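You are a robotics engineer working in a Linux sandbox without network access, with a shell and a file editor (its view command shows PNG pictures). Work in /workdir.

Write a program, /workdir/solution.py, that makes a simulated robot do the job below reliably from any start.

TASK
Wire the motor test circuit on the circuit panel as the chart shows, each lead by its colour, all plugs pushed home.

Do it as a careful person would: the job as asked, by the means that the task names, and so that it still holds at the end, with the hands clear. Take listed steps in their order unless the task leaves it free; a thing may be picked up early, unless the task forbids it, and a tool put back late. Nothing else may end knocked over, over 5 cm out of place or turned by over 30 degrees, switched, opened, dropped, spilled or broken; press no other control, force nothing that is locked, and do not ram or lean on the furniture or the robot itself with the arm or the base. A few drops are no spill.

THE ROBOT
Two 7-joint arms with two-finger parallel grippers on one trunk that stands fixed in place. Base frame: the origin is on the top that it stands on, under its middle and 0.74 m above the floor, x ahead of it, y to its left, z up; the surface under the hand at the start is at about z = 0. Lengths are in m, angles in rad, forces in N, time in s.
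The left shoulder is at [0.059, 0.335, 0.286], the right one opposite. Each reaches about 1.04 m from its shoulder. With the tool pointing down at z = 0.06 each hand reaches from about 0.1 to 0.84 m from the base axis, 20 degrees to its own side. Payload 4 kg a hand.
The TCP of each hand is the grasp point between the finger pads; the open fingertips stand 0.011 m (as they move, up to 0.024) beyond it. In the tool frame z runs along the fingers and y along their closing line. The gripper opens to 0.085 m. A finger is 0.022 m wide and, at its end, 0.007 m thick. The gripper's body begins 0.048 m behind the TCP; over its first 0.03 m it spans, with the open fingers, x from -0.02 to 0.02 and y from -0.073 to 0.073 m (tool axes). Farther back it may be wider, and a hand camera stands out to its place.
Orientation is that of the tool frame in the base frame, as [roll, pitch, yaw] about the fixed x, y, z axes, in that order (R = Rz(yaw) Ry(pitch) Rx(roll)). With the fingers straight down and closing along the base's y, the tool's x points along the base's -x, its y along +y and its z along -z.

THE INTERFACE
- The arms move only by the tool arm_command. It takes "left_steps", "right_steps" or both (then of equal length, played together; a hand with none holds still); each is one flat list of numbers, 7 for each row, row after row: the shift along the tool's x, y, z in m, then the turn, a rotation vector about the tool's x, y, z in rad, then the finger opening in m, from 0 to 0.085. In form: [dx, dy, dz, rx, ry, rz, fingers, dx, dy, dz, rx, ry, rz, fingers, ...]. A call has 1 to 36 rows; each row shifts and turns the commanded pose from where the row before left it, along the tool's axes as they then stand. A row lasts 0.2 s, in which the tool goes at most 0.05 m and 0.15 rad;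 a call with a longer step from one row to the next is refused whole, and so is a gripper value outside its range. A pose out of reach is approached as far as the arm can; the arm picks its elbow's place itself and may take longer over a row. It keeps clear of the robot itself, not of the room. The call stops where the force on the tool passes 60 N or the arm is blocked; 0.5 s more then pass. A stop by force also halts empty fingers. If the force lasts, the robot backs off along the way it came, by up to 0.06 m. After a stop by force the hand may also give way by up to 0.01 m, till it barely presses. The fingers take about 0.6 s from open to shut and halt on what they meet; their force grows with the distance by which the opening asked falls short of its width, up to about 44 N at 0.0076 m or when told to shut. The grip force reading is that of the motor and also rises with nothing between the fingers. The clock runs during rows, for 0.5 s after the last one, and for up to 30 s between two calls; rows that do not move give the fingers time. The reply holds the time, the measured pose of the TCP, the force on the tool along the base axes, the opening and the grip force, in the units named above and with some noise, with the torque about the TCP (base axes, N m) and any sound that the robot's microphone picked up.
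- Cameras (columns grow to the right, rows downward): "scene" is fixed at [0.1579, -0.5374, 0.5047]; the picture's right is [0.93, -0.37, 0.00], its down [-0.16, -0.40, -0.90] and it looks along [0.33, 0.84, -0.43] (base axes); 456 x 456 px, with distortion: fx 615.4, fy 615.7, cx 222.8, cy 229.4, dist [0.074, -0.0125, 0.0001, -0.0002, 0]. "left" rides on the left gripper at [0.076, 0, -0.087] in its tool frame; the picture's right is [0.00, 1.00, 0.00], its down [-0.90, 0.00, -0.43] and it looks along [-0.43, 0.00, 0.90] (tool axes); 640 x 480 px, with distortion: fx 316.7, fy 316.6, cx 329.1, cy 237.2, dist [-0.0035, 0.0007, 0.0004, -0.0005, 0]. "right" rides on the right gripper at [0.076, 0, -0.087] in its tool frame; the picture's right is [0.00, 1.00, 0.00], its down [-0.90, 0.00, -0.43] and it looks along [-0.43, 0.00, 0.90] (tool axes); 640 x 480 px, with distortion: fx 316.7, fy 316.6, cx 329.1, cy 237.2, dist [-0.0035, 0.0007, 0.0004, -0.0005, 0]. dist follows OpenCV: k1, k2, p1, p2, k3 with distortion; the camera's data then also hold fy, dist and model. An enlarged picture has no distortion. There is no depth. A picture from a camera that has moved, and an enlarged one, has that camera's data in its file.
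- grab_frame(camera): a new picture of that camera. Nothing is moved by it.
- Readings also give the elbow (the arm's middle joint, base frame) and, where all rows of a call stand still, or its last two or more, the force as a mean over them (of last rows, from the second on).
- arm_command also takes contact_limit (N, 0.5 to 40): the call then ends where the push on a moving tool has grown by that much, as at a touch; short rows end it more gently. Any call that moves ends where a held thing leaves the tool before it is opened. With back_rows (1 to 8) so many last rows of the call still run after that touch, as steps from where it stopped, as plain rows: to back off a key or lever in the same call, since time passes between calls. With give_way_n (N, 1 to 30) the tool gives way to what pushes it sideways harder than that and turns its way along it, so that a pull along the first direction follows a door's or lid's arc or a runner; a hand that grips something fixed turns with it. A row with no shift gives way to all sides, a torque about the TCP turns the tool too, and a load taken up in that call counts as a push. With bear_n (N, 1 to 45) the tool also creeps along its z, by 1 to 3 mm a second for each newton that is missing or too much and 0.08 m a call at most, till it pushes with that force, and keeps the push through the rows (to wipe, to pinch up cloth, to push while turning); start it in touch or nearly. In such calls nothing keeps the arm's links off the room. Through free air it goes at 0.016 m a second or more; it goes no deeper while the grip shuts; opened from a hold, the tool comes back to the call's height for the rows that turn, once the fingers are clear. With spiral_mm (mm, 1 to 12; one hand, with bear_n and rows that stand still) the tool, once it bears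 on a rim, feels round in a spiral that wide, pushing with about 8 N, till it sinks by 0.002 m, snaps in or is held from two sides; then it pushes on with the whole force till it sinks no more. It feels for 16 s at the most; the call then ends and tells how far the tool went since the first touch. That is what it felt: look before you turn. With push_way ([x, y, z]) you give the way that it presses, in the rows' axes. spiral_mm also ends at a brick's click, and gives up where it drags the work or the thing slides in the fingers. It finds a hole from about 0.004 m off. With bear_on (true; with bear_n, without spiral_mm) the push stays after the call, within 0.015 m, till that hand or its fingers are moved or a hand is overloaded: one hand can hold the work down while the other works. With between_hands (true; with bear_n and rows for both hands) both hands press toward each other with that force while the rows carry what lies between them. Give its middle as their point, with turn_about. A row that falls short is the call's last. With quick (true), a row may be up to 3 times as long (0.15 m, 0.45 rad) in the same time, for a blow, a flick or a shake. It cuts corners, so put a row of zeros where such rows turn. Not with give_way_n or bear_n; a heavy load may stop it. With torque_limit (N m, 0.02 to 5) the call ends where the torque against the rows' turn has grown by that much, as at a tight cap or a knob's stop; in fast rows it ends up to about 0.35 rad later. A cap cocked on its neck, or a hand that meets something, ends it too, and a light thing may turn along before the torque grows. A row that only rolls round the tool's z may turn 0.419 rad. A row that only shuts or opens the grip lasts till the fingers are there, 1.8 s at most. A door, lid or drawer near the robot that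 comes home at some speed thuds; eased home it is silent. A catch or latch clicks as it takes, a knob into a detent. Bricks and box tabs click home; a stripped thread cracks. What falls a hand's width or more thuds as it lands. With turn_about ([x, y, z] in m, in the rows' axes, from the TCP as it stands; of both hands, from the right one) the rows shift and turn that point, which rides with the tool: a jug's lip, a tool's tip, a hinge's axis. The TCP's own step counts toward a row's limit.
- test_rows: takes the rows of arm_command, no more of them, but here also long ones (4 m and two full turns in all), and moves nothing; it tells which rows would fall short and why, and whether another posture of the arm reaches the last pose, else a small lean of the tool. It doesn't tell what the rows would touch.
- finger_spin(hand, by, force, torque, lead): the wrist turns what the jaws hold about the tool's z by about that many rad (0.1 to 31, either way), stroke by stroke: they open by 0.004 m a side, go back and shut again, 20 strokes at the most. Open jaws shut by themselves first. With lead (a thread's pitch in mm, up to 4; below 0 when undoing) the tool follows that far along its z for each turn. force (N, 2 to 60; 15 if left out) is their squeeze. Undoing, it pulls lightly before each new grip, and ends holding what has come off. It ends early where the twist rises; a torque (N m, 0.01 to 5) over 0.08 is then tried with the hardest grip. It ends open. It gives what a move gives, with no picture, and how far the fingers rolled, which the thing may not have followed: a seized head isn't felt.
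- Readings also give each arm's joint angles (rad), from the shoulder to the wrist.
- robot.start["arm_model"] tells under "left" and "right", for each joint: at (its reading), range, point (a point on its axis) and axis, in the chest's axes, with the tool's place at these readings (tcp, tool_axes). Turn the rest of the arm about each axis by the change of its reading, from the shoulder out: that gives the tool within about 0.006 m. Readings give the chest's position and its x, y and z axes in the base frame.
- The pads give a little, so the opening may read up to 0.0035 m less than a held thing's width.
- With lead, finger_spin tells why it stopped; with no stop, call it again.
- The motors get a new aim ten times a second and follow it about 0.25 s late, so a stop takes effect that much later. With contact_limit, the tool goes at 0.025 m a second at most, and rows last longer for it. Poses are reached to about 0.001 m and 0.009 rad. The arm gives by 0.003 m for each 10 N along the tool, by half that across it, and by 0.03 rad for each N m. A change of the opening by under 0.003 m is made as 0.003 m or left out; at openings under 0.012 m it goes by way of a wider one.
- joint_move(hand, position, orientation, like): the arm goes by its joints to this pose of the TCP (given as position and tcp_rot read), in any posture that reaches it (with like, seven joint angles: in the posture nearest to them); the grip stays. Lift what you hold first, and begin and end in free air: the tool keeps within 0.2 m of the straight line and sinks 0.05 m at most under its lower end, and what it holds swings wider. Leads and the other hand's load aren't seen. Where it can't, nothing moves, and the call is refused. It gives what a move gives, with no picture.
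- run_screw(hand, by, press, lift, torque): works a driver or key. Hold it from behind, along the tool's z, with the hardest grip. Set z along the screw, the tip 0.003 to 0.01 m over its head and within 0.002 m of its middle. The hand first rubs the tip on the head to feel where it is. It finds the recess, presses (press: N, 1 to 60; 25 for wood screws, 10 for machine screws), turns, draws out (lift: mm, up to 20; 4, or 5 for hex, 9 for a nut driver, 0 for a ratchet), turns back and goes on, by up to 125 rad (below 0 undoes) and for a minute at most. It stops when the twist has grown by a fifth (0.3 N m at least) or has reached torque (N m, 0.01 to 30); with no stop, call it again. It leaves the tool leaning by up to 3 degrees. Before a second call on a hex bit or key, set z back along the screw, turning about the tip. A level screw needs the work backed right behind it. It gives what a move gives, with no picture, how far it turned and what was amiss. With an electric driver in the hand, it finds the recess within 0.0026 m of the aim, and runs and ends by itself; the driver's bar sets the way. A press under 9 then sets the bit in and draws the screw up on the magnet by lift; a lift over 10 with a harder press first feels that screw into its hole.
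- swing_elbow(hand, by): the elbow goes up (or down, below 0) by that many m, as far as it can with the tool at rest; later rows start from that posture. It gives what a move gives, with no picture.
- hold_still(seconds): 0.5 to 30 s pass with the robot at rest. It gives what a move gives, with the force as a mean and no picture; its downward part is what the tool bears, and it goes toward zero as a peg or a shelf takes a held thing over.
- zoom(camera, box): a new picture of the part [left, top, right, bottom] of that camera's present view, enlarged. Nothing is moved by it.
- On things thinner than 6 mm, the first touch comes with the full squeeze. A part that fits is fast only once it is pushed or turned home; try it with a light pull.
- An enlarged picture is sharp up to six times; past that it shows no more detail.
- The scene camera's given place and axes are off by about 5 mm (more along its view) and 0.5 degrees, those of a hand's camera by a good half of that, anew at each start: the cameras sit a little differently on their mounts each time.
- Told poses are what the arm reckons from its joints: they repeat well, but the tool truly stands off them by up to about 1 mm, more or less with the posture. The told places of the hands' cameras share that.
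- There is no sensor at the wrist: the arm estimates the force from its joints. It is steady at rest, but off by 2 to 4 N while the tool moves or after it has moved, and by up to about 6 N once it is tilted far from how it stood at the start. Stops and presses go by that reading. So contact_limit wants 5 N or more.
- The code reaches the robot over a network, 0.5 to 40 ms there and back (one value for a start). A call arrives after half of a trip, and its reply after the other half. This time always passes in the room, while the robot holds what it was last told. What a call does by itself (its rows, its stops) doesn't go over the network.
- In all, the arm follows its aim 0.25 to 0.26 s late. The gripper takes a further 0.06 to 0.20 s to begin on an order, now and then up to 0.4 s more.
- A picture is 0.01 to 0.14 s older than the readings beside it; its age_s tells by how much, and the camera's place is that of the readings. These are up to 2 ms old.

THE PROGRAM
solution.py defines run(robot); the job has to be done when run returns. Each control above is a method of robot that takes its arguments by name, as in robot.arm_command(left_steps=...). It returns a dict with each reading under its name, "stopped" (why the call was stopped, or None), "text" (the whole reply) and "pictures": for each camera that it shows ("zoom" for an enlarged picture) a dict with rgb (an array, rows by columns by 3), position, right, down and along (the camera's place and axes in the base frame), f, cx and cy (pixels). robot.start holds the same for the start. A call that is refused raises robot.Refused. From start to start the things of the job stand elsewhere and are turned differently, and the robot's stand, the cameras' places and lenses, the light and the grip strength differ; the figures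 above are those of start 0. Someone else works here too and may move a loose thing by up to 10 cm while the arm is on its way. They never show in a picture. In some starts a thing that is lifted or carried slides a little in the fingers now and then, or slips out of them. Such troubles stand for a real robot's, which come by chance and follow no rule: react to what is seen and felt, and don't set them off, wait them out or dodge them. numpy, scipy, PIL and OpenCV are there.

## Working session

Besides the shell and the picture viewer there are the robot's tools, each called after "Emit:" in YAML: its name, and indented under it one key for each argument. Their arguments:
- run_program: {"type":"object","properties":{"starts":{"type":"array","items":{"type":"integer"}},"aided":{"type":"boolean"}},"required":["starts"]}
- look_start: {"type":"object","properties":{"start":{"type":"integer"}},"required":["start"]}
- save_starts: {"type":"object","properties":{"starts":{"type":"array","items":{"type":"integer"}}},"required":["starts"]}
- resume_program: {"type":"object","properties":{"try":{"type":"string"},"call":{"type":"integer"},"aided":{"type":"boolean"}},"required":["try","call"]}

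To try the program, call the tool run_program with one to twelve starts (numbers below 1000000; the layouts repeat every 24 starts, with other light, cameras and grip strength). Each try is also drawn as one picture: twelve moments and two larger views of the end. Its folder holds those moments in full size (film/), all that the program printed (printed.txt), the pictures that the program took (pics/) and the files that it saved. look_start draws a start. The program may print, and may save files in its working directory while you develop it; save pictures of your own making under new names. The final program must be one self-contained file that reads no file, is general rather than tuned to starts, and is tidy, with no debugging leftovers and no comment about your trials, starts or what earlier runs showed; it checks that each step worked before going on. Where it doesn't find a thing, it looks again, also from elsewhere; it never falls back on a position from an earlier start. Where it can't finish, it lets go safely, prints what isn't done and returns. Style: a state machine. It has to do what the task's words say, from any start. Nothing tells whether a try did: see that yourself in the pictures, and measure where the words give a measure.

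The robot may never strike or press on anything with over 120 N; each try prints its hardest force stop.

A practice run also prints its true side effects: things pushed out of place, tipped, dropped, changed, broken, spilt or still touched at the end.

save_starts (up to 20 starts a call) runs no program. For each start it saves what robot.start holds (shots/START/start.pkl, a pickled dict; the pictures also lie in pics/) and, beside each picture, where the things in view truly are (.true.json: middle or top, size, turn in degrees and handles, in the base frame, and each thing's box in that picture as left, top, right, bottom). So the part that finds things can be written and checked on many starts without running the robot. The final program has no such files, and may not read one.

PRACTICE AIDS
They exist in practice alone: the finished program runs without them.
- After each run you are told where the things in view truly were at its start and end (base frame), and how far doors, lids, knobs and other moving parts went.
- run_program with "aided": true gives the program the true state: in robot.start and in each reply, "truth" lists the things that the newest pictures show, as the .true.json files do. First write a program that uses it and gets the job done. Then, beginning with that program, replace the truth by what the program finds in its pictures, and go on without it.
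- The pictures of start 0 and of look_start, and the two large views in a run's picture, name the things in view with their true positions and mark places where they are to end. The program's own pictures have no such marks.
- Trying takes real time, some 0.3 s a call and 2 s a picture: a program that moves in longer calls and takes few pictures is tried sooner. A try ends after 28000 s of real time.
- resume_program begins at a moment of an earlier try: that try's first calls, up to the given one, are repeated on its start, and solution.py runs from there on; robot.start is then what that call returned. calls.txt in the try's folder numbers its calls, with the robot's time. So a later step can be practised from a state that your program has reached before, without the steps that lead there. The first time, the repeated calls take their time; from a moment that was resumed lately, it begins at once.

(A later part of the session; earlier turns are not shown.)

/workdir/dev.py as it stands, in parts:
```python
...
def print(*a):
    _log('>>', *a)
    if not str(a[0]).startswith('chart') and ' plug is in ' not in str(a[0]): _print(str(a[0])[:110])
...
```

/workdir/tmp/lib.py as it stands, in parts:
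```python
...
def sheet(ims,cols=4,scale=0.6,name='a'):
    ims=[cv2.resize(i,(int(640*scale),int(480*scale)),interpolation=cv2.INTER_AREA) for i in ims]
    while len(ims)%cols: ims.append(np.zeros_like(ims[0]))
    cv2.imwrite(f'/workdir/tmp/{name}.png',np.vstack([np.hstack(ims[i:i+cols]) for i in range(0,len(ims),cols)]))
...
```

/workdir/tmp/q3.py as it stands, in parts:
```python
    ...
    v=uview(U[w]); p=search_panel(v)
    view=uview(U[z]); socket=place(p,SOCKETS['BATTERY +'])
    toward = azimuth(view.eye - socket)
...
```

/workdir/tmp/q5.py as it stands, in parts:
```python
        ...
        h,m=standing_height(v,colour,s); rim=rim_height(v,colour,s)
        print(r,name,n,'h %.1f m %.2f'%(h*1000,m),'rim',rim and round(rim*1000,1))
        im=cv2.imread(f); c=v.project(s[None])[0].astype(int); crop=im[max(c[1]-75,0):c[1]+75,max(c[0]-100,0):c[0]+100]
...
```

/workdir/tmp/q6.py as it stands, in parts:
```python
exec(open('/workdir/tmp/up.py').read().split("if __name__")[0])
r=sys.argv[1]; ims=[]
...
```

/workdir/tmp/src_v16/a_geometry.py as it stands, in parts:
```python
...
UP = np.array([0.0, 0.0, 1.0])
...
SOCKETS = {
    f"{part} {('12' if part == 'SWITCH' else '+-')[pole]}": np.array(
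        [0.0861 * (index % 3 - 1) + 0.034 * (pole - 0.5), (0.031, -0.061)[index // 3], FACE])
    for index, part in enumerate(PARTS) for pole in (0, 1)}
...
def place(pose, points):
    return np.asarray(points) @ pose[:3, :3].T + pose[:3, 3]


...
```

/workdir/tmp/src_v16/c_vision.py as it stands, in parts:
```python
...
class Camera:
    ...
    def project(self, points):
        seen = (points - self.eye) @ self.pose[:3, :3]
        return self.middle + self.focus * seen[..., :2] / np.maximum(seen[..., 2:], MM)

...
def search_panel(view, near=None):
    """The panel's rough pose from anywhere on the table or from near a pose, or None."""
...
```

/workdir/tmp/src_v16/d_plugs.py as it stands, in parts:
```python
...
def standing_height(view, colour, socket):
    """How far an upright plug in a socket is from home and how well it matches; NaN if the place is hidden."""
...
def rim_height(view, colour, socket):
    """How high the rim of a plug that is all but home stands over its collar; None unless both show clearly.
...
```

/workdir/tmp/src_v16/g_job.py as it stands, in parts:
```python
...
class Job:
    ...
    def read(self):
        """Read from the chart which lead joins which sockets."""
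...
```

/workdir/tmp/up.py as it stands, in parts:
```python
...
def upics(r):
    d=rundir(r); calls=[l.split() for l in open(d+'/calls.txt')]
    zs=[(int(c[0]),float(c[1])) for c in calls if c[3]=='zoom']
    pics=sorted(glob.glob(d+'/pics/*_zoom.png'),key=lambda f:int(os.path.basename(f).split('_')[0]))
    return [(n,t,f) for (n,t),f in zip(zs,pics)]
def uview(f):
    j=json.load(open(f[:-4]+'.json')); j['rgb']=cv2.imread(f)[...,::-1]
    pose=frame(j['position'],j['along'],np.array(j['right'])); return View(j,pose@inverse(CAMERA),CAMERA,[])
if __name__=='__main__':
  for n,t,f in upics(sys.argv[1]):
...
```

View /workdir/tmp/a.png

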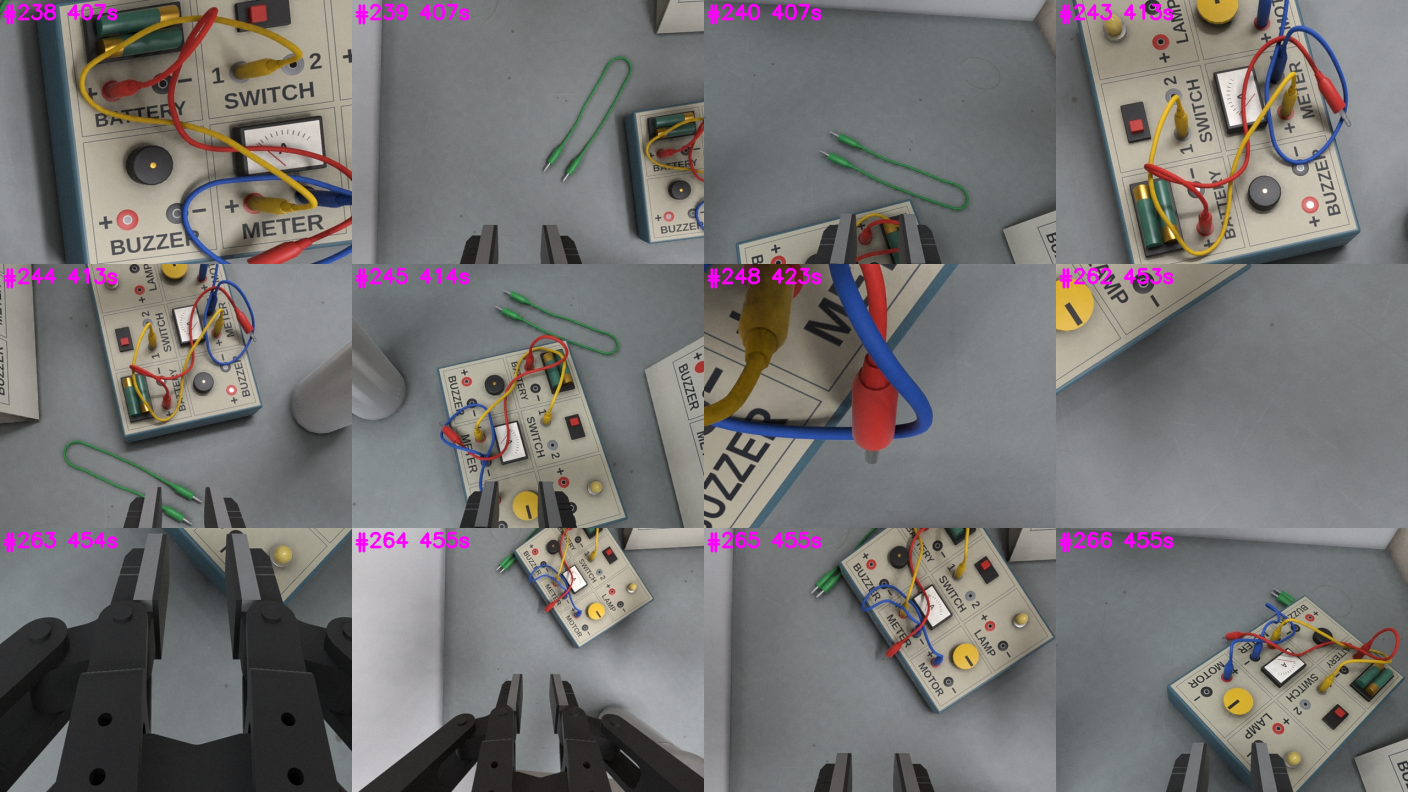

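```bash
cd /workdir; export OMP_NUM_THREADS=1 OPENBLAS_NUM_THREADS=1; cat > tmp/q9.py <<'EOF'
exec(open('/workdir/tmp/up.py').read().split("if __name__")[0])
ims=[]
for r,back in (('061:486',150),('061:490',220)):
    U=upics(r); T=U[-1][1]; p=None; found=[]
    for n,t,f in [u for u in U if u[1]>T-back]:
        v=uview(f)
        if v.focus<1100:
            p=search_panel(v); tp=t; continue
        if p is None or abs(t-tp)>2: continue
        s=place(p,SOCKETS['BATTERY +']); c=v.project((s+0.015*UP)[None])[0]
        if np.hypot(c[0]-320,c[1]-240)>45: continue
        h,m=standing_height(v,'red',s); rim=rim_height(v,'red',s)
        print(r,n,t,'h %.1f m %.2f'%(h*1000,m),'rim',rim and round(rim*1000,1))
        im=cv2.imread(f); c=v.project(s[None])[0].astype(int); crop=im[max(c[1]-90,0):c[1]+90,max(c[0]-120,0):c[0]+120]
        im=cv2.resize(crop,(640,480),interpolation=cv2.INTER_CUBIC); cv2.putText(im,'%s %.0fs'%(r[4:],t),(4,34),0,1.0,(255,0,255),2); found.append(im)
    ims+=(found[:3]+found[-1:])
sheet(ims,4,0.5)
EOF
timeout 200 python tmp/q9.py; grep -n "def check_hold" -A10 src/g_job.py
```

```text
061:486 391 679.4 h -0.5 m 0.66 rim None
061:486 402 686.9 h 0.5 m 0.69 rim 0.1
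061:486 410 694.1 h 1.0 m 0.60 rim None
061:486 415 700.4 h 0.0 m 0.69 rim -0.1
061:486 420 709.5 h 0.5 m 0.71 rim 4.4
061:486 424 716.6 h 2.5 m 0.63 rim None
061:486 444 744.3 h -1.0 m 0.64 rim None
061:486 455 751.9 h 1.0 m 0.67 rim None
061:486 463 759.2 h 1.5 m 0.57 rim None
061:486 468 766.0 h 0.0 m 0.65 rim None
061:486 474 773.2 h 3.5 m 0.24 rim None
061:490 473 825.7 h -1.5 m 0.60 rim None
061:490 486 847.0 h 2.5 m 0.49 rim None
061:490 494 860.8 h 0.5 m 0.37 rim None
061:490 499 867.0 h 3.0 m 0.56 rim 3.0
061:490 504 879.2 h 0.5 m 0.49 rim None
061:490 510 901.7 h 1.0 m 0.41 rim None
061:490 532 943.4 h 0.5 m 0.58 rim None
061:490 546 964.8 h 3.5 m 0.43 rim None
78:    def check_hold(self):
79-        if not 0.004 < self.rig.width(self.holder) < 0.0155:
80-            raise Trouble(f"the {self.holder} hand does not hold the {self.errand.colour} plug")
81-
82-    # ------------------------------------------------------------ getting to know the room
83-
84-    def survey(self):
85-        """Find the walls and the panel, roughly, and the chart if it is in sight."""
86-        rig, room = self.rig, self.room
87-        for hand in OTHER:
88-            rig.grip(hand, NARROW)
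```

View /workdir/tmp/a.png

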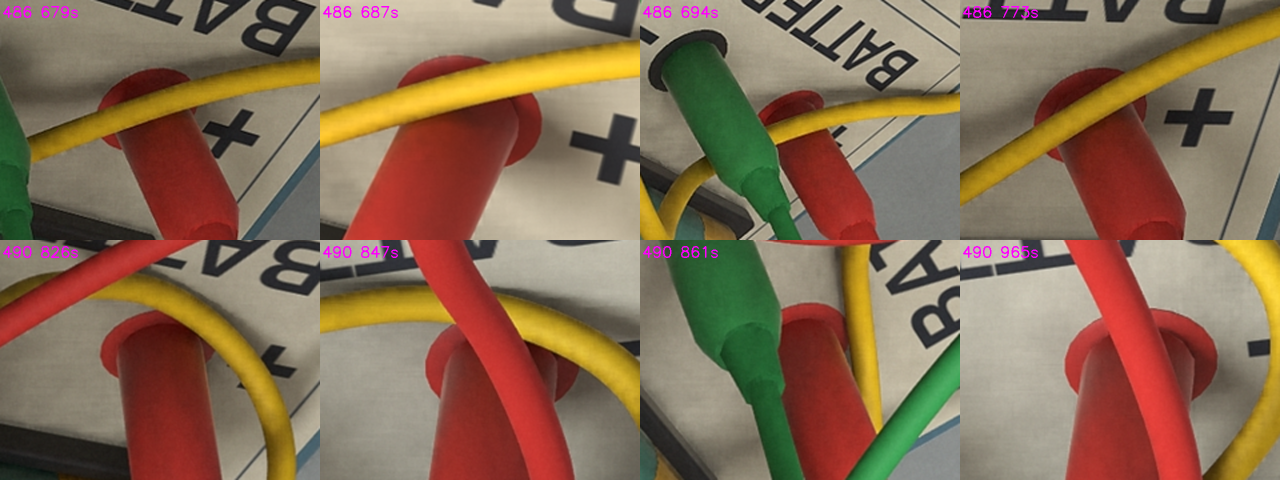

